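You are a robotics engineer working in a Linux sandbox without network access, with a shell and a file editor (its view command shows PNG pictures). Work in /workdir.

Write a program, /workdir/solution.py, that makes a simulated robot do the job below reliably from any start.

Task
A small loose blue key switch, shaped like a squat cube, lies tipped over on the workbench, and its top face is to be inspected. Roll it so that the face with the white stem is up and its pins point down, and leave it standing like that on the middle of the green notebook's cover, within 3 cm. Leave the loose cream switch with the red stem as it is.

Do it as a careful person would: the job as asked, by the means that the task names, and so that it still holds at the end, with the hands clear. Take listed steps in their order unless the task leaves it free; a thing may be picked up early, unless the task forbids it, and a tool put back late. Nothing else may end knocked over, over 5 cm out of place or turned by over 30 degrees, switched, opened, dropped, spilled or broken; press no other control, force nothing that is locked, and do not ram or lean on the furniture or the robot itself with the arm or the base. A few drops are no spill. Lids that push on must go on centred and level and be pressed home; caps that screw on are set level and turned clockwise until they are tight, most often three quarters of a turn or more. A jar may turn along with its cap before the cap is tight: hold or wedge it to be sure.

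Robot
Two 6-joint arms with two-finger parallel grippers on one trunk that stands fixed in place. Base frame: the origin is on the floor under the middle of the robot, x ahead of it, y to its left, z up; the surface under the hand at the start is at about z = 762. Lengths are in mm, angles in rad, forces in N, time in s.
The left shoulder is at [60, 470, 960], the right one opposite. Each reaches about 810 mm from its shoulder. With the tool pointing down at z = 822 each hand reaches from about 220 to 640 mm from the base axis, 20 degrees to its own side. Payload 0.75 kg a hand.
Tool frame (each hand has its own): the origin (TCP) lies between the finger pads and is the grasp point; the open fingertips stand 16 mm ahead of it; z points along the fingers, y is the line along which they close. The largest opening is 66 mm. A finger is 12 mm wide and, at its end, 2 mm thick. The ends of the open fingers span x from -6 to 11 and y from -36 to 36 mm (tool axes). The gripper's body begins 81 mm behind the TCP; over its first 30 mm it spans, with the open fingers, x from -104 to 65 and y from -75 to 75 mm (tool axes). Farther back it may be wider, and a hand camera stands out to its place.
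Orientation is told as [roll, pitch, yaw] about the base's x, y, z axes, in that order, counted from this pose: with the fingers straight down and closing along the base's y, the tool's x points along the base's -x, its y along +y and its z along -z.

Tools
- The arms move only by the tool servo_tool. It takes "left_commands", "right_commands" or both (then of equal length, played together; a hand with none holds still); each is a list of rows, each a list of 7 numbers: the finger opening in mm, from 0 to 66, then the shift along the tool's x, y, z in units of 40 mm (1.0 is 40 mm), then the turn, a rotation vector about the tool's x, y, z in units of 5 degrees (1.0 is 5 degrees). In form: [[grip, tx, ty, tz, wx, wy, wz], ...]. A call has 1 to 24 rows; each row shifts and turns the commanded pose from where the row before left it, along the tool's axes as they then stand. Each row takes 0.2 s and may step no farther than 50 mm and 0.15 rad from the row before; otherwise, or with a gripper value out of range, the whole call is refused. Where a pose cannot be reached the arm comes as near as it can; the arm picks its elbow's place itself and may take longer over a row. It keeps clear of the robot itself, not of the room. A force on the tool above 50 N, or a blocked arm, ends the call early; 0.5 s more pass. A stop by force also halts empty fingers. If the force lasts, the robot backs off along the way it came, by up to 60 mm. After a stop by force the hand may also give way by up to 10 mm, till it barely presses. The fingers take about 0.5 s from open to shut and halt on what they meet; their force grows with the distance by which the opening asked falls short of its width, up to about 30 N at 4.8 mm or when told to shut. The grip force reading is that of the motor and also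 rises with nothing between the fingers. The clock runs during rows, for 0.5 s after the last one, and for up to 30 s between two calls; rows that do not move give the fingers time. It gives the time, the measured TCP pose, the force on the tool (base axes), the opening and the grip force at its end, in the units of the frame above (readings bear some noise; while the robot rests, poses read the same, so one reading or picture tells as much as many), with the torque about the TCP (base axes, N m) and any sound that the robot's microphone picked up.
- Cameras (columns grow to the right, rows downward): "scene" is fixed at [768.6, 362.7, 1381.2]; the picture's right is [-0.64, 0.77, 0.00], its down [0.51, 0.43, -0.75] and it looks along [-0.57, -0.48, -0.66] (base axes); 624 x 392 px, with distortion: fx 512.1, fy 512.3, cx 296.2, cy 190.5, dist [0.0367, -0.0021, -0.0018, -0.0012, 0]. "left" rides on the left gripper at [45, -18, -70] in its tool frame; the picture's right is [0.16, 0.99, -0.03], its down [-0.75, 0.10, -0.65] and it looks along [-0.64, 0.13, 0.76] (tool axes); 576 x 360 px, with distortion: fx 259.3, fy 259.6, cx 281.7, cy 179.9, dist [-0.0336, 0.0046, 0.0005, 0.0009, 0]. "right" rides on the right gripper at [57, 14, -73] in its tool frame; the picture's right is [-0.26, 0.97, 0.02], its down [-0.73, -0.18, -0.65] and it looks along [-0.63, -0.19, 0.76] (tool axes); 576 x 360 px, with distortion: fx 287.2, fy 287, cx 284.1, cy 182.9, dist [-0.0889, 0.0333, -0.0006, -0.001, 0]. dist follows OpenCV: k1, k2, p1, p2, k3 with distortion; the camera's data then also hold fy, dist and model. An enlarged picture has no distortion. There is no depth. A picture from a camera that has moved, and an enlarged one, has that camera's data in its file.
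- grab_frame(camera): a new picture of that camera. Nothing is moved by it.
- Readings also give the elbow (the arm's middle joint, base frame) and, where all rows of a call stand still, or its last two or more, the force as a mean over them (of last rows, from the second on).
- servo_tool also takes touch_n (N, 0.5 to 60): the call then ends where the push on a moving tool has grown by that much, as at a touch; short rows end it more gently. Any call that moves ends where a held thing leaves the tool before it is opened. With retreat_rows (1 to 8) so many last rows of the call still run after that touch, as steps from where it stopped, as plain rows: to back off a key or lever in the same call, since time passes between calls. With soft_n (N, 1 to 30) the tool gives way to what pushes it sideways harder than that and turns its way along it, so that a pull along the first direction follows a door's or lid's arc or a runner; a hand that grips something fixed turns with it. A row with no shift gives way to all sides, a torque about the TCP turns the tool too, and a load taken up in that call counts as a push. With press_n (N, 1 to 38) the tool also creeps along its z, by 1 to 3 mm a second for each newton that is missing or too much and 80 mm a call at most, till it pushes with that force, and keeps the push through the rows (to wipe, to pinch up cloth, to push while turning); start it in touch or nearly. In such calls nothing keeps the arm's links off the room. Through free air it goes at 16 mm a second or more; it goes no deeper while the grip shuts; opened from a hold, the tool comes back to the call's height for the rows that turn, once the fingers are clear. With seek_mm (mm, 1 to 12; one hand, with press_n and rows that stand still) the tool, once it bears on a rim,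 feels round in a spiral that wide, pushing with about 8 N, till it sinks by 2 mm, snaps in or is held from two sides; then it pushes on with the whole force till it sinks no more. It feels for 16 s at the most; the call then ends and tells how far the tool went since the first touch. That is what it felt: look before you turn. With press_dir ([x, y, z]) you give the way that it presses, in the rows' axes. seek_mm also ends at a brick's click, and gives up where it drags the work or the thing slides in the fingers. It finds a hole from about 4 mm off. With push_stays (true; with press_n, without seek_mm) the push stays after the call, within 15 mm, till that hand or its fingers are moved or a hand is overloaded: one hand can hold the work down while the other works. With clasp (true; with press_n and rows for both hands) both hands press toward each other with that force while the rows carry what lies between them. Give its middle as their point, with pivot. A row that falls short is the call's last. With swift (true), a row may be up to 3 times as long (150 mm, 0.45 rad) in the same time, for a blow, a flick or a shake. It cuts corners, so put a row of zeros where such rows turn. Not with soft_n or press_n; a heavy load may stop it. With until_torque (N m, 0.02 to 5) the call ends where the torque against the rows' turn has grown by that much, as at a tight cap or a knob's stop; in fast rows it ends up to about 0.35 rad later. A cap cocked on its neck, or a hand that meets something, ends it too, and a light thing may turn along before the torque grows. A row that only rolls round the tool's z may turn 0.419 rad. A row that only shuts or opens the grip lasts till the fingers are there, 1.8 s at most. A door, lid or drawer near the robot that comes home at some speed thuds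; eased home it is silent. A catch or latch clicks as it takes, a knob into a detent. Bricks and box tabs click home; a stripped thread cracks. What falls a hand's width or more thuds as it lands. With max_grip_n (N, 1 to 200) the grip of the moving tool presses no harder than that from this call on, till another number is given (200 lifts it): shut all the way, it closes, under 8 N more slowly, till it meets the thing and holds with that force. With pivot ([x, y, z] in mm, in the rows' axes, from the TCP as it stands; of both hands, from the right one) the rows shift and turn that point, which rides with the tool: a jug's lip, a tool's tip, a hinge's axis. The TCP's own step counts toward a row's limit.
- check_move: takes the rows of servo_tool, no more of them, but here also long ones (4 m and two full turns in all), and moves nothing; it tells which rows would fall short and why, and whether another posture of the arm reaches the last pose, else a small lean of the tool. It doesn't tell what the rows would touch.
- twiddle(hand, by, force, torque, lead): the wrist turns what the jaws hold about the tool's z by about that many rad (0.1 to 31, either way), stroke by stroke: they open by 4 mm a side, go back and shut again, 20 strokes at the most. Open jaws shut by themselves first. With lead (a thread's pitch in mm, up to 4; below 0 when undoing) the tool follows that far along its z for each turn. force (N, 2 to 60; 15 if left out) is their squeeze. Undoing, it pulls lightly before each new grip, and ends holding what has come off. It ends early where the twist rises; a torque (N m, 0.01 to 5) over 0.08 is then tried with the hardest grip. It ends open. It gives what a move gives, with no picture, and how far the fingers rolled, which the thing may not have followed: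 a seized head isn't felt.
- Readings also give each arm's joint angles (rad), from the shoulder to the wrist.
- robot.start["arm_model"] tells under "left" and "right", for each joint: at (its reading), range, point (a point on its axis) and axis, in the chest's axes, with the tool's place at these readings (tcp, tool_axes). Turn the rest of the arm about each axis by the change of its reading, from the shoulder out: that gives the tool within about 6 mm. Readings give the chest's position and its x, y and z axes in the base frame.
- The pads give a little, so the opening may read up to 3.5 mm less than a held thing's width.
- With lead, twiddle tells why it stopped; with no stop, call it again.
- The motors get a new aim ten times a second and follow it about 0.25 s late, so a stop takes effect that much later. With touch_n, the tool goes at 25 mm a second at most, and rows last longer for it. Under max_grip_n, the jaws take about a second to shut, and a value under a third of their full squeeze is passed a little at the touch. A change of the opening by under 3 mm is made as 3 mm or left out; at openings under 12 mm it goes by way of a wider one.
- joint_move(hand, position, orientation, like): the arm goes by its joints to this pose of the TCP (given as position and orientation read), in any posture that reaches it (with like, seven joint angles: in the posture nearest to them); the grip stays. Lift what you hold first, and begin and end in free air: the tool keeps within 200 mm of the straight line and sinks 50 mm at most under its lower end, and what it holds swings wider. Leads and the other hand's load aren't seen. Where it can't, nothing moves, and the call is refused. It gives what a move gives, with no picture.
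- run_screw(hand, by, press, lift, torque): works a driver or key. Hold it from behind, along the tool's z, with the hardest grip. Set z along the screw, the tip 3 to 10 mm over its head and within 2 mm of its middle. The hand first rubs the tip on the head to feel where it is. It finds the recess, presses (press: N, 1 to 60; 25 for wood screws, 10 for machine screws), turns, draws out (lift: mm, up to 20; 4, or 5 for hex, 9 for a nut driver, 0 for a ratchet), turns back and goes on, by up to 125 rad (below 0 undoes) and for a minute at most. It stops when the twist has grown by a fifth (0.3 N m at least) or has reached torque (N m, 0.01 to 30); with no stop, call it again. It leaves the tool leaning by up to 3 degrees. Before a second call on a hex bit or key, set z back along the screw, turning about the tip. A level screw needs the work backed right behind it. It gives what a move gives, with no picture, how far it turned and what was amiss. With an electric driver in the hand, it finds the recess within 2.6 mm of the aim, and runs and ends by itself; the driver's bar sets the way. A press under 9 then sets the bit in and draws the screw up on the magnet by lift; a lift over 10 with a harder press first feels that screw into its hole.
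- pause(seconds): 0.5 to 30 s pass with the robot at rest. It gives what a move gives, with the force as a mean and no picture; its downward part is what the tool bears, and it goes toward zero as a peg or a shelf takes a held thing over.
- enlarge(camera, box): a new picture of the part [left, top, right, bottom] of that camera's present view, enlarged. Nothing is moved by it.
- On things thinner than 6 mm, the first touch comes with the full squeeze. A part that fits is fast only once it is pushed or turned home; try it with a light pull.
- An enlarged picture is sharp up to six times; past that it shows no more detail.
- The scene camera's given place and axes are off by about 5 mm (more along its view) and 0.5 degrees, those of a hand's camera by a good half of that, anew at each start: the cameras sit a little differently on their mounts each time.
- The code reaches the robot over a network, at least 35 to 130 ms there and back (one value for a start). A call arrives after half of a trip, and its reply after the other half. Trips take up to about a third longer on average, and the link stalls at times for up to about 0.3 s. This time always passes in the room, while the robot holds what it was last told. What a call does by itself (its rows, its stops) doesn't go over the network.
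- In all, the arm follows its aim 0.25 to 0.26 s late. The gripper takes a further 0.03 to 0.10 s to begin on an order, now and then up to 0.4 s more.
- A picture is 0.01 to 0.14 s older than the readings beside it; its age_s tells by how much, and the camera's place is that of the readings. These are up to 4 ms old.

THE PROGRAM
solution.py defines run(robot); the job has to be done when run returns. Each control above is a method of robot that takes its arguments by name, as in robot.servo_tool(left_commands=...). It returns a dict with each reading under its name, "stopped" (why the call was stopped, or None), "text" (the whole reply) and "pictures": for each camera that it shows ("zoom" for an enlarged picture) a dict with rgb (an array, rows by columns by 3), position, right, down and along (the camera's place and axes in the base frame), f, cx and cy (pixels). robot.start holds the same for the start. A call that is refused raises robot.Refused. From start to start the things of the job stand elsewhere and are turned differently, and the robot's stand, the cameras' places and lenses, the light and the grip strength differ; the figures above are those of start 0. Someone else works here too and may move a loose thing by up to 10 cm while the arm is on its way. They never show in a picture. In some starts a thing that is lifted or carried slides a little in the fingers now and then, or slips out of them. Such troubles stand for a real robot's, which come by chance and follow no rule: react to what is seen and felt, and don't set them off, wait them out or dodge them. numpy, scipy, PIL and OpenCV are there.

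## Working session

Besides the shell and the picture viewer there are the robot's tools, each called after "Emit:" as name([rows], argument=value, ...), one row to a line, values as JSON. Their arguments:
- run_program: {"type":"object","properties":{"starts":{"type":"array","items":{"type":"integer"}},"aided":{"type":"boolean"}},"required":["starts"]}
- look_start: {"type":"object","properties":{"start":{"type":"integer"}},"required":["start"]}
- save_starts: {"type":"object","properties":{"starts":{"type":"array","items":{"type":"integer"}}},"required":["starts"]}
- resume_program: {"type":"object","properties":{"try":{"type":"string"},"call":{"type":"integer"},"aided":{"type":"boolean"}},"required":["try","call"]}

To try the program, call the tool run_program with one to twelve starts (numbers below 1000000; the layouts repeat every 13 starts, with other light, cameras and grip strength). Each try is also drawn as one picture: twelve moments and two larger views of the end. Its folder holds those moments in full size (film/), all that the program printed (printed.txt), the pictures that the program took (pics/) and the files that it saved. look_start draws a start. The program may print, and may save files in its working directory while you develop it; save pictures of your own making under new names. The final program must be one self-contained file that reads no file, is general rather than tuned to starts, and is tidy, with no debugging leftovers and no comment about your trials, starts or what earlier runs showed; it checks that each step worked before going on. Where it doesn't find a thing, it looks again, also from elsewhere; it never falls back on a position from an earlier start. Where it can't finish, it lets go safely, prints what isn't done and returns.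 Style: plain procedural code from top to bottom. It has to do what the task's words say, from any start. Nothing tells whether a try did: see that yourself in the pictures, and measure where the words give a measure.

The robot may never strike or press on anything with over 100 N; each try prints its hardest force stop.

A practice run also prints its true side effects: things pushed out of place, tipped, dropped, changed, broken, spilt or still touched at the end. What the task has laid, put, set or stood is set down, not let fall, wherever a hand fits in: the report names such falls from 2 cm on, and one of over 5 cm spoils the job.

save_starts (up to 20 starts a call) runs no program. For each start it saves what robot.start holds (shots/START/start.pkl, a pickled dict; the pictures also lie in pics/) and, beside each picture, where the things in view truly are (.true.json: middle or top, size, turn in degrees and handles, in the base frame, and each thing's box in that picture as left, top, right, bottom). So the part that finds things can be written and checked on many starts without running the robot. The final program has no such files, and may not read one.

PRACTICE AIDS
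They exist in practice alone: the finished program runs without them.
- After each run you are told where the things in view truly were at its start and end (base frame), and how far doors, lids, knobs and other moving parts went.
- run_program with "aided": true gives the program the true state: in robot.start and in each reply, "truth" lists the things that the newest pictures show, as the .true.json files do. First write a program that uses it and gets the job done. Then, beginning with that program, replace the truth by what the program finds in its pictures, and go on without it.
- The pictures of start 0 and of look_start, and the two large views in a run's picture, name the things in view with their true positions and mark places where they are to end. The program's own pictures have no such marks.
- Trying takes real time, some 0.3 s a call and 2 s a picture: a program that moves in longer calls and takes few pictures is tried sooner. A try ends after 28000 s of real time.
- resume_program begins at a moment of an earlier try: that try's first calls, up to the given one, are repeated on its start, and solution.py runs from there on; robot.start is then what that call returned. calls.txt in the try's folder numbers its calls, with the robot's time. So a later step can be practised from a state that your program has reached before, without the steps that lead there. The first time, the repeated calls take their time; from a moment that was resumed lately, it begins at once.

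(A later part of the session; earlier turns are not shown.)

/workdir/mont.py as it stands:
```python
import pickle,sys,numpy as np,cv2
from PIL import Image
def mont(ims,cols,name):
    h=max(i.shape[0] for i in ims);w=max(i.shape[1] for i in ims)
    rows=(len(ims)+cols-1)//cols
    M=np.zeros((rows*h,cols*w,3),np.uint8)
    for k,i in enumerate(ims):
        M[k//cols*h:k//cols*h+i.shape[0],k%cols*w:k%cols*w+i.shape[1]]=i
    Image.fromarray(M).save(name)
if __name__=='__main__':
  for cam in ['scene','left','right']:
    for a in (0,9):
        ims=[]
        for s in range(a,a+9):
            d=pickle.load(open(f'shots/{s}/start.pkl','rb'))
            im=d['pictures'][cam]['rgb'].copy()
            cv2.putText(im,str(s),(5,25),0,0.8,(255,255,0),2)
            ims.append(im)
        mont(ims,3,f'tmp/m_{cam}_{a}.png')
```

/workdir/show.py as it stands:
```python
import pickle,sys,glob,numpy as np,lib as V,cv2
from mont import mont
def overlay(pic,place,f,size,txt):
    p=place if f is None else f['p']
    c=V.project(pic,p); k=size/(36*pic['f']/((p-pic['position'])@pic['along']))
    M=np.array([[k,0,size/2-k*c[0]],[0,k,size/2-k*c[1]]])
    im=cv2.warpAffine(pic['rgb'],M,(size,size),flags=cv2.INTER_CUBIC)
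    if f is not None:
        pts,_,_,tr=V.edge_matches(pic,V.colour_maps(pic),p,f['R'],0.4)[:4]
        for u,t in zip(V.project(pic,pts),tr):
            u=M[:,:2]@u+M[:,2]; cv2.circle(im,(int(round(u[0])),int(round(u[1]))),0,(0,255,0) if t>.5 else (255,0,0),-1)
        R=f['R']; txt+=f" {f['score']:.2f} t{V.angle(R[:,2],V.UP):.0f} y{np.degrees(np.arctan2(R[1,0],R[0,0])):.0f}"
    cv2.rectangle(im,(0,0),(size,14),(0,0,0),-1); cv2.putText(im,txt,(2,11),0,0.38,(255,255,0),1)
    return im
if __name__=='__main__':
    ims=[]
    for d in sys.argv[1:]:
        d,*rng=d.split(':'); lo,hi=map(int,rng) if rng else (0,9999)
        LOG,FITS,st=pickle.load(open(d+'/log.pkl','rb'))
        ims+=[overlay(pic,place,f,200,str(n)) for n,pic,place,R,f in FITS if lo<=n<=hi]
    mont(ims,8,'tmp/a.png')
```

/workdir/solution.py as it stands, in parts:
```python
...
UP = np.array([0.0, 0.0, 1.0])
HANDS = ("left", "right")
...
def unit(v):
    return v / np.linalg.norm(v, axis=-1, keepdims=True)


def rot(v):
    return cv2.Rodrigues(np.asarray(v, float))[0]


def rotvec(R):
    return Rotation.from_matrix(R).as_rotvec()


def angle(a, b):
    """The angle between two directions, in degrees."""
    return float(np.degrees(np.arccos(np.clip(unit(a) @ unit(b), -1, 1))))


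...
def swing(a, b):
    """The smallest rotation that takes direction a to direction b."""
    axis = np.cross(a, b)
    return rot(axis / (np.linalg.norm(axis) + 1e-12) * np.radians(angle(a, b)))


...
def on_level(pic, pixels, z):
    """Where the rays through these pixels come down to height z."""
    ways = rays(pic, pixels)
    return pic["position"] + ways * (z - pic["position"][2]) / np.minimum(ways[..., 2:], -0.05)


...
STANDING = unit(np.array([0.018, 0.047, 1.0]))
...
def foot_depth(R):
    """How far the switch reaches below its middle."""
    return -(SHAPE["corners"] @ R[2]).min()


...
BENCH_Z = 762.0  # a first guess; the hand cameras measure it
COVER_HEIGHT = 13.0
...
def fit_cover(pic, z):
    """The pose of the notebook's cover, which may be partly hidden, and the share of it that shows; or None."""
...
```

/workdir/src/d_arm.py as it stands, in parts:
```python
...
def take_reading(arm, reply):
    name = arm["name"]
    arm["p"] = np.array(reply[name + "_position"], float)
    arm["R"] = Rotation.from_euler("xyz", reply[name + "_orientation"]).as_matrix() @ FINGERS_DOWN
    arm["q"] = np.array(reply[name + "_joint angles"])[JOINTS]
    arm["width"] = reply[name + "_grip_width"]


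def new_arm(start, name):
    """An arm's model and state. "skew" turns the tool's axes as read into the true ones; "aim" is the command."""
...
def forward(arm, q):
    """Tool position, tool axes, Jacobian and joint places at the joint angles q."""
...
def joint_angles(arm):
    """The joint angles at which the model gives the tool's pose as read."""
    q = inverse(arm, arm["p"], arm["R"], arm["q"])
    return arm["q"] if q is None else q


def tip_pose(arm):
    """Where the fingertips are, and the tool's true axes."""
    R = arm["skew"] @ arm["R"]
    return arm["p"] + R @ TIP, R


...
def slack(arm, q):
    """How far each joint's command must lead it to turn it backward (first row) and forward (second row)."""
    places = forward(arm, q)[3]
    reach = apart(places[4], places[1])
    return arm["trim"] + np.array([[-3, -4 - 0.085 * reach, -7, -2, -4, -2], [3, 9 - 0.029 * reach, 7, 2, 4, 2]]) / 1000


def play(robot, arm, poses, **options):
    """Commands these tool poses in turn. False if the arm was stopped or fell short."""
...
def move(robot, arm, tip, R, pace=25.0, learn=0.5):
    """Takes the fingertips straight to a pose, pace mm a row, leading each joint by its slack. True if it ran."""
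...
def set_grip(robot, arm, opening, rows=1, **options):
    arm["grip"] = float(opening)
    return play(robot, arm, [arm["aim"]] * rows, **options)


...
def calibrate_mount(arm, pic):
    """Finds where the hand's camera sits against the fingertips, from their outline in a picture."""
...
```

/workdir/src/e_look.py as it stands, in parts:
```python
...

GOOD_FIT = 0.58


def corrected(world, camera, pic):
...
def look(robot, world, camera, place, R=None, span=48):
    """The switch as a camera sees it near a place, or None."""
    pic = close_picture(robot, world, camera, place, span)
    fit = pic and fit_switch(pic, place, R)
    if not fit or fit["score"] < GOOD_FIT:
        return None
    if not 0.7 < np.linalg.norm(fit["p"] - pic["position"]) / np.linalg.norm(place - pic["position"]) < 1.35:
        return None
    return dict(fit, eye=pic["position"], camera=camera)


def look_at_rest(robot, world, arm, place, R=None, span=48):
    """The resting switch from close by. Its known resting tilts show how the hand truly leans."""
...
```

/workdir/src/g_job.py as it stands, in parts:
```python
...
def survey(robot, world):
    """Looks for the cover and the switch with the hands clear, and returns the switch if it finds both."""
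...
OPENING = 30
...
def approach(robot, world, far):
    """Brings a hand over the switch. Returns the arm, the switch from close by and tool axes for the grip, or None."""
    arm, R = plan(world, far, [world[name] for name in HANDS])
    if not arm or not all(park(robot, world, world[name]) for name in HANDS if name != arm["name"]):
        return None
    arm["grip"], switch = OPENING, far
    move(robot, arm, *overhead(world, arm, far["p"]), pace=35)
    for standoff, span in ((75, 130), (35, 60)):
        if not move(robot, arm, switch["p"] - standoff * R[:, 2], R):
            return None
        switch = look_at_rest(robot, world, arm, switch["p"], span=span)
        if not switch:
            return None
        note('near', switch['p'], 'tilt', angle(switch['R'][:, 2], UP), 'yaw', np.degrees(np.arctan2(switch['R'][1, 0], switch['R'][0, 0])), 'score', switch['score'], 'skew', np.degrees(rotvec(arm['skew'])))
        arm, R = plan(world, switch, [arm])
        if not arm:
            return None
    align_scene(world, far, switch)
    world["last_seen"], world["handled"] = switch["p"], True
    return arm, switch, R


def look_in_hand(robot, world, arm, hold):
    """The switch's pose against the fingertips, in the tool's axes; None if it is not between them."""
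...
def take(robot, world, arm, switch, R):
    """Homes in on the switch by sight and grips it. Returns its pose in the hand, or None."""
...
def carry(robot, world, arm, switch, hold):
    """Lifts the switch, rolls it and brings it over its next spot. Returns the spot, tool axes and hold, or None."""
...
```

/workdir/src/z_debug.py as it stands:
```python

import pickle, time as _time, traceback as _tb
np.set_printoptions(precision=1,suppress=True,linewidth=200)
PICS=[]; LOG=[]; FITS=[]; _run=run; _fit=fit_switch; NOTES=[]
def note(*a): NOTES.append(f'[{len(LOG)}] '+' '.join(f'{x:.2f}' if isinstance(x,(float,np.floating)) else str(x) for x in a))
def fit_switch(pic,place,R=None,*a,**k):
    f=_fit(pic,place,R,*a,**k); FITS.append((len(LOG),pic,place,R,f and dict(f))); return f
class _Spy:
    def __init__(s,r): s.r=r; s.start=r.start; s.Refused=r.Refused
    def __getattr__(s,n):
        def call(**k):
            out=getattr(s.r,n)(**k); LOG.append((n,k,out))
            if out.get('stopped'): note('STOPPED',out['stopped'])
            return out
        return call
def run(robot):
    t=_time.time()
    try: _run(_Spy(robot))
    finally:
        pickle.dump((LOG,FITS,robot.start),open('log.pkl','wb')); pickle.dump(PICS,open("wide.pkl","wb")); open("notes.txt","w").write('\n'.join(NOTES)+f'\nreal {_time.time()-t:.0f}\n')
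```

Emit:
run_program(starts=[2,3])

```text
start 2: the program ran to its end; ended at 156 s after 169 calls; force stops 0; side effects: none; picture: runs/009_start2/film.png
truly, at the start (base frame, mm): spare low key switch middle [301.0, -164.0, 763.0], turned 167.0 degrees; notebook middle [422.0, -328.0, 764.0], turned -19.0 degrees; key stem middle [302.0, -161.0, 768.0], slid to -0.0 (shut 0.0, open 3.0); spare key switch middle [449.0, 141.0, 765.0], turned -47.0 degrees; alcohol bottle cap middle [423.0, -564.0, 876.0], turned 9.0 degrees; alcohol bottle middle [423.0, -564.0, 819.0], turned 9.0 degrees; row four number one low key switch middle [634.0, -37.0, 773.0], turned 81.0 degrees; row four number two low key switch middle [637.0, -19.0, 773.0], turned 81.0 degrees; row four number three low key switch middle [639.0, -1.0, 773.0], turned 81.0 degrees; row four number four low key switch middle [642.0, 17.0, 773.0], turned 81.0 degrees; row four number five low key switch middle [645.0, 35.0, 773.0], turned 81.0 degrees; row three number one key switch middle [653.0, -31.0, 772.0], turned 81.0 degrees; row four number six low key switch middle [648.0, 53.0, 773.0], turned 81.0 degrees; row three number two key switch middle [658.0, -4.0, 772.0], turned 81.0 degrees; row three number three key switch middle [660.0, 14.0, 772.0], turned 81.0 degrees; row four number seven low key switch middle [651.0, 72.0, 773.0], turned 81.0 degrees
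truly, at the end (base frame, mm): spare low key switch middle [436.0, -344.0, 776.0], turned 107.0 degrees; notebook middle [431.0, -344.0, 764.0], turned -19.0 degrees; key stem middle [437.0, -347.0, 781.0], slid to -0.0 (shut 0.0, open 3.0); alcohol bottle cap middle [423.0, -564.0, 876.0], turned 9.0 degrees; alcohol bottle middle [423.0, -564.0, 819.0], turned 9.0 degrees; black test lead middle [650.0, -481.0, 765.0]; diode tray middle [692.0, -285.0, 765.0], turned -93.0 degrees; red test lead middle [619.0, -617.0, 765.0]; row four number one low key switch middle [634.0, -37.0, 773.0], turned 81.0 degrees; row four number two low key switch middle [637.0, -19.0, 773.0], turned 81.0 degrees; row three number one key switch middle [653.0, -31.0, 772.0], turned 81.0 degrees; row two number one key switch middle [671.0, -38.0, 772.0], turned 81.0 degrees; row one number one key switch middle [688.0, -45.0, 772.0], turned 81.0 degrees; row four number three low key switch middle [639.0, -1.0, 773.0], turned 81.0 degrees; row three number two key switch middle [658.0, -4.0, 772.0], turned 81.0 degrees; row two number two key switch middle [675.0, -16.0, 772.0], turned 81.0 degrees
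truly, parts that move: key stem slides from 0 (shut) to 3 (open) mm: -0 at the start, -0 to -0 on the way, -0 at the end; multimeter dial turns from 0 (shut) to 120 (open) degrees: 0 at the start, 0 to 0 on the way, 0 at the end
Not done: the blue switch does not stand on the middle of the notebook's cover.

start 3: the program ran to its end; ended at 165 s after 164 calls; force stops 0; side effects: none; picture: runs/009_start3/film.png
truly, at the start (base frame, mm): spare low key switch middle [384.0, 213.0, 757.0], turned -32.0 degrees; notebook middle [396.0, -26.0, 759.0], turned 62.0 degrees; key stem middle [383.0, 210.0, 763.0], slid to -0.0 (shut 0.0, open 3.0); key stem middle [421.0, 185.0, 768.0], slid to -0.0 (shut 0.0, open 4.0); spare key switch middle [421.0, 185.0, 760.0], turned -97.0 degrees; row four number twelve low key switch middle [639.0, 207.0, 768.0], turned 83.0 degrees; row four number eleven low key switch middle [637.0, 189.0, 768.0], turned 83.0 degrees; row four number ten low key switch middle [635.0, 171.0, 768.0], turned 83.0 degrees; row three number eleven key switch middle [657.0, 205.0, 766.0], turned 83.0 degrees; row four number nine low key switch middle [633.0, 153.0, 768.0], turned 83.0 degrees; row three number ten key switch middle [655.0, 187.0, 766.0], turned 83.0 degrees; row three number nine key switch middle [653.0, 169.0, 766.0], turned 83.0 degrees; row four number eight low key switch middle [631.0, 135.0, 768.0], turned 83.0 degrees; row four number one low key switch middle [616.0, 7.0, 768.0], turned 83.0 degrees; row two number eleven key switch middle [675.0, 199.0, 766.0], turned 83.0 degrees; row three number eight key switch middle [651.0, 151.0, 766.0], turned 83.0 degrees
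truly, at the end (base frame, mm): spare low key switch middle [398.0, -36.0, 771.0], turned 144.0 degrees; notebook middle [401.0, -37.0, 759.0], turned 62.0 degrees; key stem middle [400.0, -34.0, 776.0], slid to -0.0 (shut 0.0, open 3.0); spare key switch middle [421.0, 185.0, 760.0], turned -97.0 degrees; row four number one low key switch middle [616.0, 7.0, 768.0], turned 83.0 degrees; row four number one key stem middle [616.0, 7.0, 761.0], slid to -0.0 (shut 0.0, open 3.0); row four number two low key switch middle [618.0, 26.0, 768.0], turned 83.0 degrees; row four number two key stem middle [618.0, 26.0, 761.0], slid to -0.0 (shut 0.0, open 3.0); row four number three low key switch middle [620.0, 44.0, 768.0], turned 83.0 degrees; row four number three key stem middle [620.0, 44.0, 761.0], slid to -0.0 (shut 0.0, open 3.0); row three number one key switch middle [635.0, 14.0, 766.0], turned 83.0 degrees; row four number four low key switch middle [622.0, 62.0, 768.0], turned 83.0 degrees; row three number two key switch middle [638.0, 42.0, 766.0], turned 83.0 degrees; row four number five low key switch middle [624.0, 80.0, 768.0], turned 83.0 degrees; row two number one key switch middle [653.0, 7.0, 766.0], turned 83.0 degrees; row three number three key switch middle [640.0, 60.0, 766.0], turned 83.0 degrees
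truly, parts that move: key stem slides from 0 (shut) to 3 (open) mm: -0 at the start, -0 to -0 on the way, -0 at the end; key stem slides from 0 (shut) to 4 (open) mm: -0 at the start, -0 to -0 on the way, -0 at the end; row four number one key stem slides from 0 (shut) to 3 (open) mm: -0 at the start, -0 to -0 on the way, -0 at the end; row four number two key stem slides from 0 (shut) to 3 (open) mm: -0 at the start, -0 to -0 on the way, -0 at the end; row four number three key stem slides from 0 (shut) to 3 (open) mm: -0 at the start, -0 to -0 on the way, -0 at the end
Not done: the blue switch does not stand on the middle of the notebook's cover.
```

```bash
cd /workdir && sed 's/array//g' runs/009_start2/notes.txt | head -70; echo; sed 's/array//g' runs/009_start3/notes.txt | head -38; OMP_NUM_THREADS=1 python3 show.py runs/009_start2:0:62
```

```text
[6] survey scene [ 309.3 -148.8  767. ] tilt 26.58 score 0.71 cover [ 433.1 -304.9  775. ] 0.86 1.00
[6] plan right cost 10.87 pitch/lean [12.  -0.4] to [0. 0. 0.]
[9] near [ 303.1 -168.8  766.9] tilt 27.00 yaw 167.18 score 0.58 skew [-1.7 -0.2  0. ]
[9] plan right cost 10.02 pitch/lean [12.  0.] to [0. 0. 0.]
[11] near [ 303.4 -165.9  763.2] tilt 27.00 yaw 167.49 score 0.88 skew [-0.9 -1.  -0. ]
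[11] plan right cost 9.90 pitch/lean [12.  0.] to [0. 0. 0.]
[11] align [ 2.5 -9.5  5.5] bench 758.16 cover [ 429.5 -324.9  771.2]
[13] take 30 miss [-2.6  1.4 30.3] skew [-0.6 -1.2 -0. ] p [ 303.6 -165.2  763.3]
[15] take 14 miss [-0.2  1.1 14. ] skew [ 0.4 -1.2 -0. ] p [ 303.4 -164.6  763.2]
[17] take 6 miss [0.  0.9 7.2] skew [ 0.4 -1.3 -0. ] p [ 303.3 -164.4  763.2]
[19] take 0 miss [-0.   0.9  0.3] skew [-0.  -1.2 -0. ] p [ 303.2 -164.3  763.5]
[21] held [ 0.1 -0.2 -2.8] up [-1.2 22.7 -5.9] w 14.30 score 0.79
[23] held [ 0.1 -0.2 -2.8] up [-1.1 22.6 -5.8] w 14.30 score 0.76
[24] cover (([-0.1, -2.4,  0. ]), 0.9, np.float64(1.0))
[24] carry [ 429.5 -324.9  771.2] spare 0.70 z [ 1.8  0.7 -9.8]
[26] held [-0.5 -0.2 -2. ] up [ 0.7  0.3 -0. ] w 14.30 score 0.77
[27] cover (([-0.1, -2.4,  0. ]), 0.79, np.float64(1.0))
[32] down 10.00 lag [ 0.1  0.3 -0.2] F [2.5, 0.4, 6.5] scene None
[34] down 8.00 lag [0.6 0.1 0.1] F [0.6, 0.9, 5.8] scene None
[36] down 6.00 lag [ 1.  -0.1  0. ] F [3.2, 1.5, 6.6] scene None
[38] down 4.00 lag [ 1.2 -0.1  0.6] F [3.2, 2.5, 6.4] scene None
[40] down 2.00 lag [ 0.6 -0.   0.5] F [3.9, 1.6, 6.7] scene None
[42] down 0.00 lag [ 0.5 -0.2  0.4] F [3.2, 1.2, 6.4] scene None
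[44] down -2.00 lag [1.1 0.1 0.8] F [3.2, 0.5, 7.0] scene None
[46] down -4.00 lag [1.4 0.  2.2] F [4.2, 1.6, 11.2] scene None
[48] down -6.00 lag [2.1 0.8 4.1] F [1.4, -0.9, 13.1] scene None
[50] down -8.00 lag [3.5 1.8 6. ] F [2.3, -0.4, 14.2] scene None
[52] down -10.00 lag [4.5 1.8 7.6] F [1.3, -0.7, 19.0] scene None
[53] held [-0.3 -0.3 -2.4] up [-1.3  1.6 -0.1] w 14.30 score 0.85
[55] released (([ 8.5, -5. ,  3.7]), 27.000654703396304) skew [-0.  -1.2 -0. ] [-1.1 -0.4 -0. ]
[57] lifted (([ 8.1, -4.5,  3.3]), 27.00065470346441) skew [ 0.3 -0.4 -0. ]
[63] survey scene [ 438.4 -331.3  776.3] tilt 27.62 score 0.74 cover [ 433.  -333.   771.2] 0.88 1.00
[63] plan right cost 10.51 pitch/lean [12.  -0.2] to [0. 0. 0.]
[66] near [ 433.8 -332.3  777.9] tilt 27.00 yaw 108.40 score 0.66 skew [-0.5  1.3 -0. ]
[66] plan right cost 9.92 pitch/lean [12.  0.] to [0. 0. 0.]
[68] near [ 436.3 -331.   775.4] tilt 27.00 yaw 108.16 score 0.89 skew [-0.4  0.2 -0. ]
[68] plan right cost 9.90 pitch/lean [12.  0.] to [0. 0. 0.]
[68] align [-1.7  1.1 -0.2] bench 757.36 cover [ 431.  -332.7  770.4]
[70] take 30 miss [-1.2  0.1 30.3] skew [-0.4  0.1 -0. ] p [ 436.7 -331.1  775.5]
[72] take 14 miss [-0.2  0.  13.1] skew [-0.6  0.2 -0. ] p [ 436.8 -331.   775.7]
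[74] take 6 miss [0.8 0.  6.3] skew [-0.6  0.  -0. ] p [ 437.1 -330.8  775.6]
[76] take 0 miss [-0.2 -0.9 -0.5] skew [-0.7  0.2 -0. ] p [ 437.2 -330.6  775.4]
[78] held [ 0.2 -0.2 -2.4] up [-1.  23.6 -6.3] w 14.30 score 0.78
[80] held [ 0.  -0.3 -2.1] up [-1.4 23.4 -6.2] w 14.30 score 0.72
[81] cover (([ 0.4, -0.7, -0. ]), 0.78, np.float64(1.0))
[81] carry [ 431.  -332.7  770.4] spare 0.70 z [ 2.   0.9 -9.8]
[83] held [-0.4 -0.3 -1.8] up [ 1.  -1.1  0. ] w 14.30 score 0.75
[84] cover (([ 0. , -0.3,  0. ]), 0.8, np.float64(1.0))
[89] down 10.00 lag [-1.1 -0.4 -0.1] F [1.1, 1.1, 6.3] scene None
[91] down 8.00 lag [-1.5 -0.4 -1. ] F [-3.2, 0.2, 6.3] scene None
[93] down 6.00 lag [-0.8 -0.2 -1.1] F [1.3, -1.1, 5.7] scene None
[95] down 4.00 lag [ 0.1 -0.6 -0.1] F [1.4, -0.5, 6.2] scene None
[97] down 2.00 lag [ 0.1 -0.2  0.2] F [0.7, 1.0, 6.0] scene None
[99] down 0.00 lag [0.7 0.1 0.5] F [1.6, 2.3, 6.9] scene None
[101] down -2.00 lag [1.2 0.1 0.5] F [-2.0, -0.5, 5.9] scene None
[103] down -4.00 lag [1.3 0.4 2.5] F [3.4, 2.1, 11.5] scene None
[105] down -6.00 lag [2.5 0.6 4.4] F [3.6, 1.2, 13.6] scene None
[107] down -8.00 lag [3.4 0.7 6.2] F [0.9, -0.1, 16.2] scene None
[108] held [-0.2 -0.3 -1.9] up [ 0.1  0.7 -0. ] w 14.30 score 0.85
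[110] released (([ 8.5, -3.7,  4. ]), 27.000654703501443) skew [-0.7  0.2 -0. ] [ 1.5 -6.3 -0.1]
[112] lifted (([ 7.2, -4.1,  4.2]), 27.00065470338668) skew [ 0.1 -0.8 -0.1]
[118] survey scene [ 436.9 -338.2  775.5] tilt 27.63 score 0.76 cover [ 433.3 -338.   770.4] 0.88 1.00
[118] plan right cost 10.72 pitch/lean [12.  -0.3] to [0. 0. 0.]
[121] near [ 433.8 -338.8  778.1] tilt 27.00 yaw 104.06 score 0.67 skew [-0.2  1.8 -0.1]
[121] plan right cost 9.90 pitch/lean [12. -0.] to [0. 0. 0.]
[123] near [ 436.9 -338.2  775.3] tilt 27.00 yaw 104.24 score 0.90 skew [-0.   0.2 -0.1]
[123] plan right cost 9.91 pitch/lean [12.  0.] to [0. 0. 0.]
[123] align [-0.   0.1 -0.1] bench 757.28 cover [ 433.3 -337.9  770.3]
[125] take 30 miss [ 0.1 -0.9 29.4] skew [-0.1  0.  -0.1] p [ 437.3 -338.1  775.6]
[127] take 14 miss [-0.3 -0.3 13.5] skew [-0.4  0.3 -0.1] p [ 437.4 -338.   775.7]

[5] survey scene [387.3 218.1 767.3] tilt 26.37 score 0.64 cover [401.  -21.5 775. ] 0.91 1.00
[5] plan left cost 14.09 pitch/lean [12.  -3.1] to [0. 0. 0.]
[8] near [377.7 208.4 753.8] tilt 27.00 yaw -27.89 score 0.58 skew [ 5.9 -1.3  0. ]
[8] plan left cost 10.13 pitch/lean [12.  0.] to [0. 0. 0.]
[10] near [377.7 208.  756. ] tilt 27.00 yaw -26.68 score 0.91 skew [ 5.1 -0.4 -0. ]
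[10] plan left cost 10.11 pitch/lean [12.  0.] to [0. 0. 0.]
[10] align [ -7.4 -13.5  -7.1] bench 750.97 cover [391.6 -33.1 764. ]
[12] take 30 miss [-0.  -0.1 29.6] skew [ 4.7 -0.2 -0. ] p [377.2 207.9 756. ]
[14] take 14 miss [-0.7  2.2 12.6] skew [ 4.5  0.2 -0.1] p [377.2 208.1 755.9]
[16] take 6 miss [-1.6  1.1  6.5] skew [ 4.7  0.1 -0.1] p [377.4 207.7 755.9]
[18] take 0 miss [-0.1  0.8  0.4] skew [ 4.1  0.  -0.1] p [377.2 207.8 755.6]
[20] held [ 1.1  0.4 -2.8] up [-0.5 23.5 -6.3] w 14.40 score 0.77
[22] held [ 1.3  0.3 -3.5] up [-1.  22.9 -6. ] w 14.20 score 0.72
[23] cover (([-0. ,  0.3,  0. ]), 0.92, np.float64(1.0))
[23] carry [391.6 -33.1 764. ] spare 0.70 z [ 1.3 -1.6 -9.8]
[25] held [ 1.   0.4 -2.7] up [ 0.1  0.6 -0. ] w 14.20 score 0.78
[26] cover (([ 2.4, -0.9,  0. ]), 0.68, np.float64(0.0))
[31] down 10.00 lag [ 0.6 -0.  -1. ] F [3.9, -5.0, 5.0] scene None
[33] down 8.00 lag [-0.6  0.1 -1. ] F [6.4, -8.9, 3.6] scene None
[35] down 6.00 lag [ 1.1 -0.8  0.7] F [-11.5, 18.1, 3.1] scene None
[37] down 4.00 lag [ 0.1 -1.7  1.2] F [-1.0, 1.2, 3.5] scene None
[39] down 2.00 lag [ 0.  -1.6  2.9] F [5.4, -7.2, 6.1] scene None
[41] down 0.00 lag [ 1.3 -2.2  4.8] F [5.5, -11.7, 9.0] scene None
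[43] down -2.00 lag [ 1.8 -2.2  6.8] F [-3.4, 3.6, 8.5] scene None
[44] held [ 1.1  0.4 -3.2] up [-0.7 -0.1  0. ] w 14.40 score 0.82
[46] released (([-1.6, -7.4,  9.8]), 27.000654703419283) skew [ 4.1  0.  -0.1] [ 6.3 -1.3 -0. ]
[48] lifted (([-0.7, -6.8, 11.2]), 27.000654703489353) skew [ 5.4 -1.3  0. ]
[54] survey scene [384.4 -40.4 769.1] tilt 26.73 score 0.76 cover [386.8 -36.8 764. ] 0.89 1.00
[54] plan right cost 14.88 pitch/lean [-12.   -1.1] to [0. 0. 0.]
[57] near [392.8 -34.2 774.4] tilt 27.00 yaw 23.36 score 0.62 skew [ 1.3 -2.8  0. ]
[57] plan right cost 10.13 pitch/lean [-12.   0.] to [0. 0. 0.]
[59] near [391.8 -35.3 774.2] tilt 27.00 yaw 23.38 score 0.85 skew [ 0.5 -2.9  0. ]
[59] plan right cost 9.96 pitch/lean [-12.  -0.] to [0. 0. 0.]
[59] align [5.1 7.1 0.6] bench 756.12 cover [394.3 -31.7 769.1]
[61] take 30 miss [-0.3  3.6 32.2] skew [ 0.4 -2.9  0. ] p [391.7 -35.2 773.8]
[63] take 14 miss [ 2.1 -0.2 14. ] skew [ 0.8 -3.2  0. ] p [391.5 -35.6 774. ]
[65] take 6 miss [2.  0.9 8.6] skew [ 0.6 -3.2  0. ] p [391.4 -35.6 774. ]
[67] take 0 miss [-0.7  0.6  0.2] skew [-0.3 -3.1  0. ] p [391.4 -35.1 773.6]
```

View /workdir/tmp/a.png

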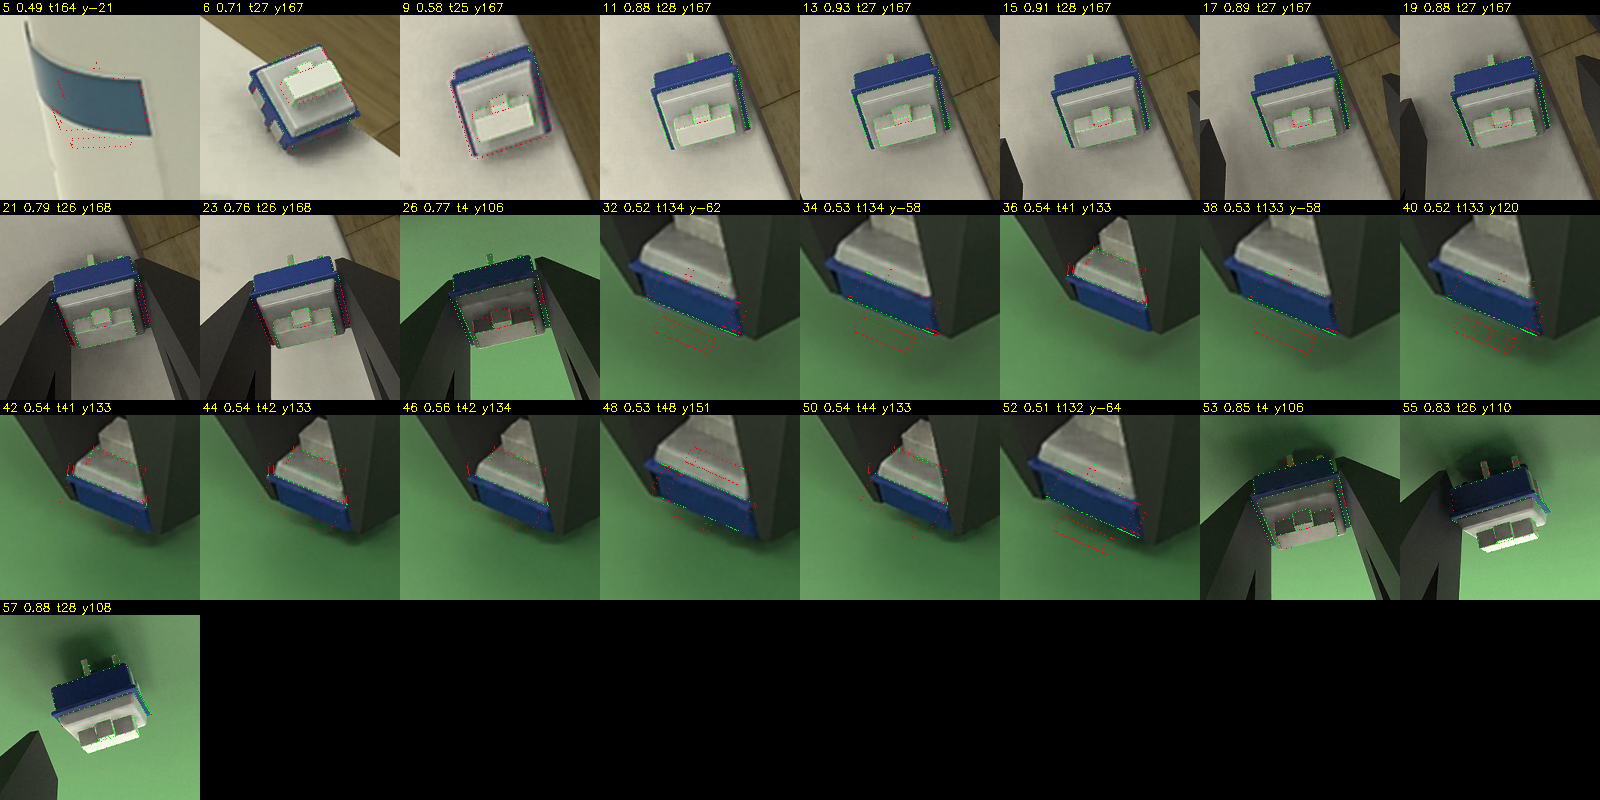

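```bash
cd /workdir && python3 - <<'EOF'
s=open('src/e_look.py').read()
s=s.replace('''    if not fit or fit["score"] < GOOD_FIT:
''','''    if fit and camera != "scene" and span > CLOSE_SPAN and fit["score"] > 0.35:
        sight = unit(fit["p"] - pic["position"]) * np.linalg.norm(place - pic["position"])
        return look(robot, world, camera, pic["position"] + sight, R)
    if not fit or fit["score"] < GOOD_FIT:
''').replace("span=48","span=CLOSE_SPAN").replace("GOOD_FIT = 0.58\n","GOOD_FIT = 0.58\nCLOSE_SPAN = 48\n")
open('src/e_look.py','w').write(s)
s=open('src/g_job.py').read()
s=s.replace("((75, 130), (35, 60))","((75, 130), (35, CLOSE_SPAN))")
open('src/g_job.py','w').write(s)
s=open('src/d_arm.py').read()
s=s.replace('''    arm["width"] = reply[name + "_grip_width"]
''','''    arm["width"], arm["support"] = reply[name + "_grip_width"], reply[name + "_wrist_force"][2]
''')
open('src/d_arm.py','w').write(s)
EOF
cat > src/x_exp.py <<'EOF'

def put(robot, world, arm, spot, R, hold, mode, bias):
    up = hold['R'] @ rot(np.array([-np.radians(bias), 0, 0])) @ STANDING
    R = swing(R @ up, UP) @ R
    base = spot + foot_depth(R @ hold["R"]) * UP - R @ hold["p"]
    move(robot, arm, base + 11 * UP, R, pace=8)
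    zs, fs, aims = [], [], []
    for height in np.arange(9, -25, -1.5):
        move(robot, arm, base + height * UP, R, learn=0)
        zs.append(tip_pose(arm)[0][2]); fs.append(arm['support']); aims.append(arm['aim'])
        if len(zs) > 2 and (zs[-3] - zs[-1] < 1.0 and fs[-1] - fs[-3] > 1.5 or fs[-1] - np.median(fs) > 3.5): break
    note('dz', np.diff(zs), 'F', np.array(fs), 'at', zs[-1] - base[2])
    tip, Rn = tip_pose(arm)
    q = joint_angles(arm)
    if mode == 'relax':
        arm['lead'] = slack(arm, q).mean(0); play(robot, arm, [forward(arm, q + arm['lead'])[:2]] * 2)
    else:
        move(robot, arm, tip + 4 * UP, Rn); move(robot, arm, tip + (mode + 1.2) * UP, Rn); move(robot, arm, tip + mode * UP, Rn)
    h = tip_pose(arm)[0] - tip; f = arm['support']
    hold = look_in_hand(robot, world, arm, hold) or hold
    t0, R0 = tip_pose(arm); p0 = t0 + R0 @ hold['p']
    set_grip(robot, arm, OPENING)
    tip, R = tip_pose(arm); before = arm['skew']
    s = look_at_rest(robot, world, arm, p0, R @ hold['R'])
    print(mode, 'bias', bias, 'pitch', np.degrees(np.arcsin(R[2, 0])).round(), 'h', h, 'F', round(f - np.median(fs), 1), 'hand moved', tip - t0, 'sw', s and (s['p'] - p0, round(angle(s['R'][:, 2], UP))), 'dskew', np.degrees(rotvec(arm['skew'] @ before.T)) @ R)
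    move(robot, arm, tip - 20 * R[:, 2], R, pace=8)
    return look_at_rest(robot, world, arm, p0, R @ hold['R'])

def run(robot):
    scene = robot.start["pictures"]["scene"]
    world = {"bench": BENCH_Z, "scene_shift": np.zeros(3), "cover": fit_cover(scene, BENCH_Z + COVER_HEIGHT),
             "last_seen": on_level(scene, np.array([scene["cx"], scene["cy"]]), BENCH_Z), "handled": False, "stopover_cost": 40}
    for name in HANDS:
        world[name] = new_arm(robot.start, name)
        calibrate_mount(world[name], robot.start["pictures"][name])
    arm, switch, R = approach(robot, world, survey(robot, world))
    for mode, bias in [('relax', 0), (0.3, 0), ('relax', 0), (0.3, 0), (1.5, 0), ('relax', -4), ('relax', 4), (0.3, -4), (0.3, 4), (3, 0)]:
        hold = take(robot, world, arm, switch, R)
        above = carry(robot, world, arm, switch, hold)
        switch = put(robot, world, arm, *above, mode, bias)
        c = unit(switch['R'][:, 0] * [1, 1, 0]); c *= np.sign(c @ arm['R'][:, 1])
        R = rot(c * np.radians(-12)) @ np.column_stack([np.cross(c, -UP), c, -UP])
EOF
cat src/[a-g]_*.py src/x_exp.py src/z_debug.py > solution.py
```

```text
(no output)
```

Emit:
run_program(starts=[2,3], aided=true)

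```text
start 2: the program ran to its end; ended at 385 s after 346 calls; force stops 0; side effects: the hand isn't clear of spare low; picture: runs/010_start2/film.png
truly, at the start (base frame, mm): spare low key switch middle [301.0, -164.0, 763.0], turned 167.0 degrees; notebook middle [422.0, -328.0, 764.0], turned -19.0 degrees; key stem middle [302.0, -161.0, 768.0], slid to -0.0 (shut 0.0, open 3.0); spare key switch middle [449.0, 141.0, 765.0], turned -47.0 degrees; alcohol bottle cap middle [423.0, -564.0, 876.0], turned 9.0 degrees; alcohol bottle middle [423.0, -564.0, 819.0], turned 9.0 degrees; row four number one low key switch middle [634.0, -37.0, 773.0], turned 81.0 degrees; row four number two low key switch middle [637.0, -19.0, 773.0], turned 81.0 degrees; row four number three low key switch middle [639.0, -1.0, 773.0], turned 81.0 degrees; row four number four low key switch middle [642.0, 17.0, 773.0], turned 81.0 degrees; row four number five low key switch middle [645.0, 35.0, 773.0], turned 81.0 degrees; row three number one key switch middle [653.0, -31.0, 772.0], turned 81.0 degrees; row four number six low key switch middle [648.0, 53.0, 773.0], turned 81.0 degrees; row three number two key switch middle [658.0, -4.0, 772.0], turned 81.0 degrees; row three number three key switch middle [660.0, 14.0, 772.0], turned 81.0 degrees; row four number seven low key switch middle [651.0, 72.0, 773.0], turned 81.0 degrees
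truly, at the end (base frame, mm): spare low key switch middle [424.0, -323.0, 776.0], turned -166.0 degrees; notebook middle [416.0, -320.0, 764.0], turned -19.0 degrees; key stem middle [424.0, -323.0, 782.0], slid to -0.0 (shut 0.0, open 3.0); alcohol bottle middle [423.0, -564.0, 819.0], turned 9.0 degrees; alcohol bottle cap middle [423.0, -564.0, 876.0], turned 9.0 degrees; black test lead middle [650.0, -481.0, 765.0]; diode tray middle [692.0, -285.0, 765.0], turned -93.0 degrees; solder wire middle [671.0, -151.0, 764.0], turned -93.0 degrees; red test lead middle [619.0, -617.0, 765.0]; row four number one low key switch middle [634.0, -37.0, 773.0], turned 81.0 degrees; row three number one key switch middle [653.0, -31.0, 772.0], turned 81.0 degrees; row four number two low key switch middle [637.0, -19.0, 773.0], turned 81.0 degrees; row two number one key switch middle [671.0, -38.0, 772.0], turned 81.0 degrees; row one number one key switch middle [688.0, -45.0, 772.0], turned 81.0 degrees; row four number three low key switch middle [639.0, -1.0, 773.0], turned 81.0 degrees; row three number two key switch middle [658.0, -4.0, 772.0], turned 81.0 degrees
truly, parts that move: key stem slides from 0 (shut) to 3 (open) mm: -0 at the start, -0 to 0.3 on the way, -0 at the end
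relax bias 0 pitch -12.0 h [ 0.   0.  -0.1] F -8.7 hand moved [-0.2  0.3  0.1] sw (array([ 1.3, -4.7, -0.5]), 27) dskew [0. 0. 0.]
0.3 bias 0 pitch -6.0 h [ 0.3 -0.3  0.3] F 1.1 hand moved [2.  0.  2.6] sw (array([-0.8,  0.9, -2.4]), 26) dskew [0. 0. 0.]
relax bias 0 pitch -6.0 h [-0.2 -0.2 -0.1] F -10.5 hand moved [ 2.5 -0.6  2.9] sw (array([-0.8, -0.5, -1. ]), 26) dskew [0. 0. 0.]
0.3 bias 0 pitch -7.0 h [2.  0.  0.3] F 0.8 hand moved [ 2.5 -0.2  3.2] sw (array([-1.1, -0.3, -0.8]), 25) dskew [0. 0. 0.]
1.5 bias 0 pitch -7.0 h [2.2 0.8 2.1] F -1.1 hand moved [0.8 0.1 0.9] sw (array([-4.4, -0.2, -2.9]), 3) dskew [ 0.   1.6 -0.8]
relax bias -4 pitch -14.0 h [ 0.  -0.2 -0.1] F -9.0 hand moved [ 0.4 -0.2  0.1] sw (array([-0.7,  0.1, -0.2]), 3) dskew [ 0.3 -0.5  0. ]
relax bias 4 pitch -6.0 h [ 0.1  0.  -0. ] F -7.4 hand moved [-0.1  0.2 -0. ] sw (array([-0.7, -0.1, -0. ]), 3) dskew [-0.3 -0.6  0.1]
0.3 bias -4 pitch -15.0 h [ 0.3 -0.2  0.2] F -1.9 hand moved [ 0.   0.  -0.1] sw (array([2.3, 1.6, 0.5]), 27) dskew [ 0.6 -7.1  0. ]
0.3 bias 4 pitch -33.0 h [-0.5  0.7  0.2] F 1.0 hand moved [0.1 0.7 0.5] sw (array([ 5.3, -0.4, -1.9]), 27) dskew [-1.4  3.5  1. ]
3 bias 0 pitch -35.0 h [ 1.1 -0.2  3.1] F 0.5 hand moved [-0.  -0.1 -0. ] sw (array([ 0.6, -0.8, -3.3]), 3) dskew [ 0.8  1.3 -0.6]

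start 3: the program ran to its end; ended at 294 s after 304 calls; force stops 0; side effects: the hand isn't clear of spare low; picture: runs/010_start3/film.png
truly, at the start (base frame, mm): spare low key switch middle [384.0, 213.0, 757.0], turned -32.0 degrees; notebook middle [396.0, -26.0, 759.0], turned 62.0 degrees; key stem middle [383.0, 210.0, 763.0], slid to -0.0 (shut 0.0, open 3.0); key stem middle [421.0, 185.0, 768.0], slid to -0.0 (shut 0.0, open 4.0); spare key switch middle [421.0, 185.0, 760.0], turned -97.0 degrees; row four number twelve low key switch middle [639.0, 207.0, 768.0], turned 83.0 degrees; row four number eleven low key switch middle [637.0, 189.0, 768.0], turned 83.0 degrees; row four number ten low key switch middle [635.0, 171.0, 768.0], turned 83.0 degrees; row three number eleven key switch middle [657.0, 205.0, 766.0], turned 83.0 degrees; row four number nine low key switch middle [633.0, 153.0, 768.0], turned 83.0 degrees; row three number ten key switch middle [655.0, 187.0, 766.0], turned 83.0 degrees; row three number nine key switch middle [653.0, 169.0, 766.0], turned 83.0 degrees; row four number eight low key switch middle [631.0, 135.0, 768.0], turned 83.0 degrees; row four number one low key switch middle [616.0, 7.0, 768.0], turned 83.0 degrees; row two number eleven key switch middle [675.0, 199.0, 766.0], turned 83.0 degrees; row three number eight key switch middle [651.0, 151.0, 766.0], turned 83.0 degrees
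truly, at the end (base frame, mm): spare low key switch middle [381.0, -35.0, 771.0], turned 25.0 degrees; notebook middle [384.0, -32.0, 759.0], turned 62.0 degrees; key stem middle [381.0, -36.0, 777.0], slid to -0.0 (shut 0.0, open 3.0); key stem middle [421.0, 185.0, 768.0], slid to -0.0 (shut 0.0, open 4.0); spare key switch middle [421.0, 185.0, 760.0], turned -97.0 degrees; row four number one low key switch middle [616.0, 7.0, 768.0], turned 83.0 degrees; row four number two low key switch middle [618.0, 26.0, 768.0], turned 83.0 degrees; row four number three low key switch middle [620.0, 44.0, 768.0], turned 83.0 degrees; row three number one key switch middle [635.0, 14.0, 766.0], turned 83.0 degrees; row four number four low key switch middle [622.0, 62.0, 768.0], turned 83.0 degrees; alcohol bottle cap middle [512.0, -433.0, 871.0], turned -125.0 degrees; row three number two key switch middle [638.0, 42.0, 766.0], turned 83.0 degrees; row four number five low key switch middle [624.0, 80.0, 768.0], turned 83.0 degrees; row two number one key switch middle [653.0, 7.0, 766.0], turned 83.0 degrees; row three number three key switch middle [640.0, 60.0, 766.0], turned 83.0 degrees; row four number six low key switch middle [626.0, 98.0, 768.0], turned 83.0 degrees
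truly, parts that move: key stem slides from 0 (shut) to 3 (open) mm: -0 at the start, -0 to -0 on the way, -0 at the end; key stem slides from 0 (shut) to 4 (open) mm: -0 at the start, -0 to -0 on the way, -0 at the end
relax bias 0 pitch -13.0 h [0.1 0.1 0.3] F -6.0 hand moved [-0.1  0.2 -0.1] sw (array([0.4, 0.7, 0.3]), 3) dskew [-2.1  0.3  0.5]
0.3 bias 0 pitch -13.0 h [0.8 0.  0.3] F 1.6 hand moved [-0.8  0.5 -1.5] sw (array([-0.3,  0.5,  0.2]), 3) dskew [ 0.2 -0.1 -0. ]
relax bias 0 pitch -14.0 h [0.1 0.  0.3] F -6.0 hand moved [0. 0. 0.] sw (array([-0.2,  0.5,  0.5]), 3) dskew [-0.4 -0.1  0.1]
0.3 bias 0 pitch -13.0 h [-0.4 -0.3  0.1] F -0.9 hand moved [ 0.1 -0.4 -0.7] sw (array([-0. ,  0.5,  0.6]), 3) dskew [-0. -0.  0.]
1.5 bias 0 pitch -13.0 h [-0.   0.4  1.6] F 0.4 hand moved [ 0.   0.1 -0.6] sw (array([-0.2,  0.1, -1.1]), 3) dskew [ 0. -0. -0.]
relax bias -4 pitch -17.0 h [ 0.1 -0.1  0.2] F -4.0 hand moved [0. 0. 0.] sw (array([ 1.2, -2.3, -0.4]), 27) dskew [ 0.2  0.7 -0. ]
relax bias 4 pitch -32.0 h [-0.   0.1  0.1] F -9.9 hand moved [0.9 0.4 0.4] sw (array([-4.2, -1.3,  0.4]), 27) dskew [ 0.  -1.2 -0.1]
0.3 bias -4 pitch -30.0 h [ 1.1 -1.3  1.8] F 10.5 hand moved [-1.  -0.8 -0.4] sw (array([ -1. ,   0.5, -11.9]), 3) dskew [-0.1 -0.5  0. ]
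0.3 bias 4 pitch -9.0 h [-0.5 -1.   0.6] F -9.3 hand moved [-0.5  0.8 -1.1] sw (array([-0.1,  1.1,  0.1]), 3) dskew [ 0.  -0.3 -0. ]
3 bias 0 pitch -13.0 h [ 0.4 -0.5  3.4] F -11.1 hand moved [0.1 0.6 0.1] sw (array([-0.1,  0.2, -2.6]), 3) dskew [-0.5 -0.2  0.1]
```

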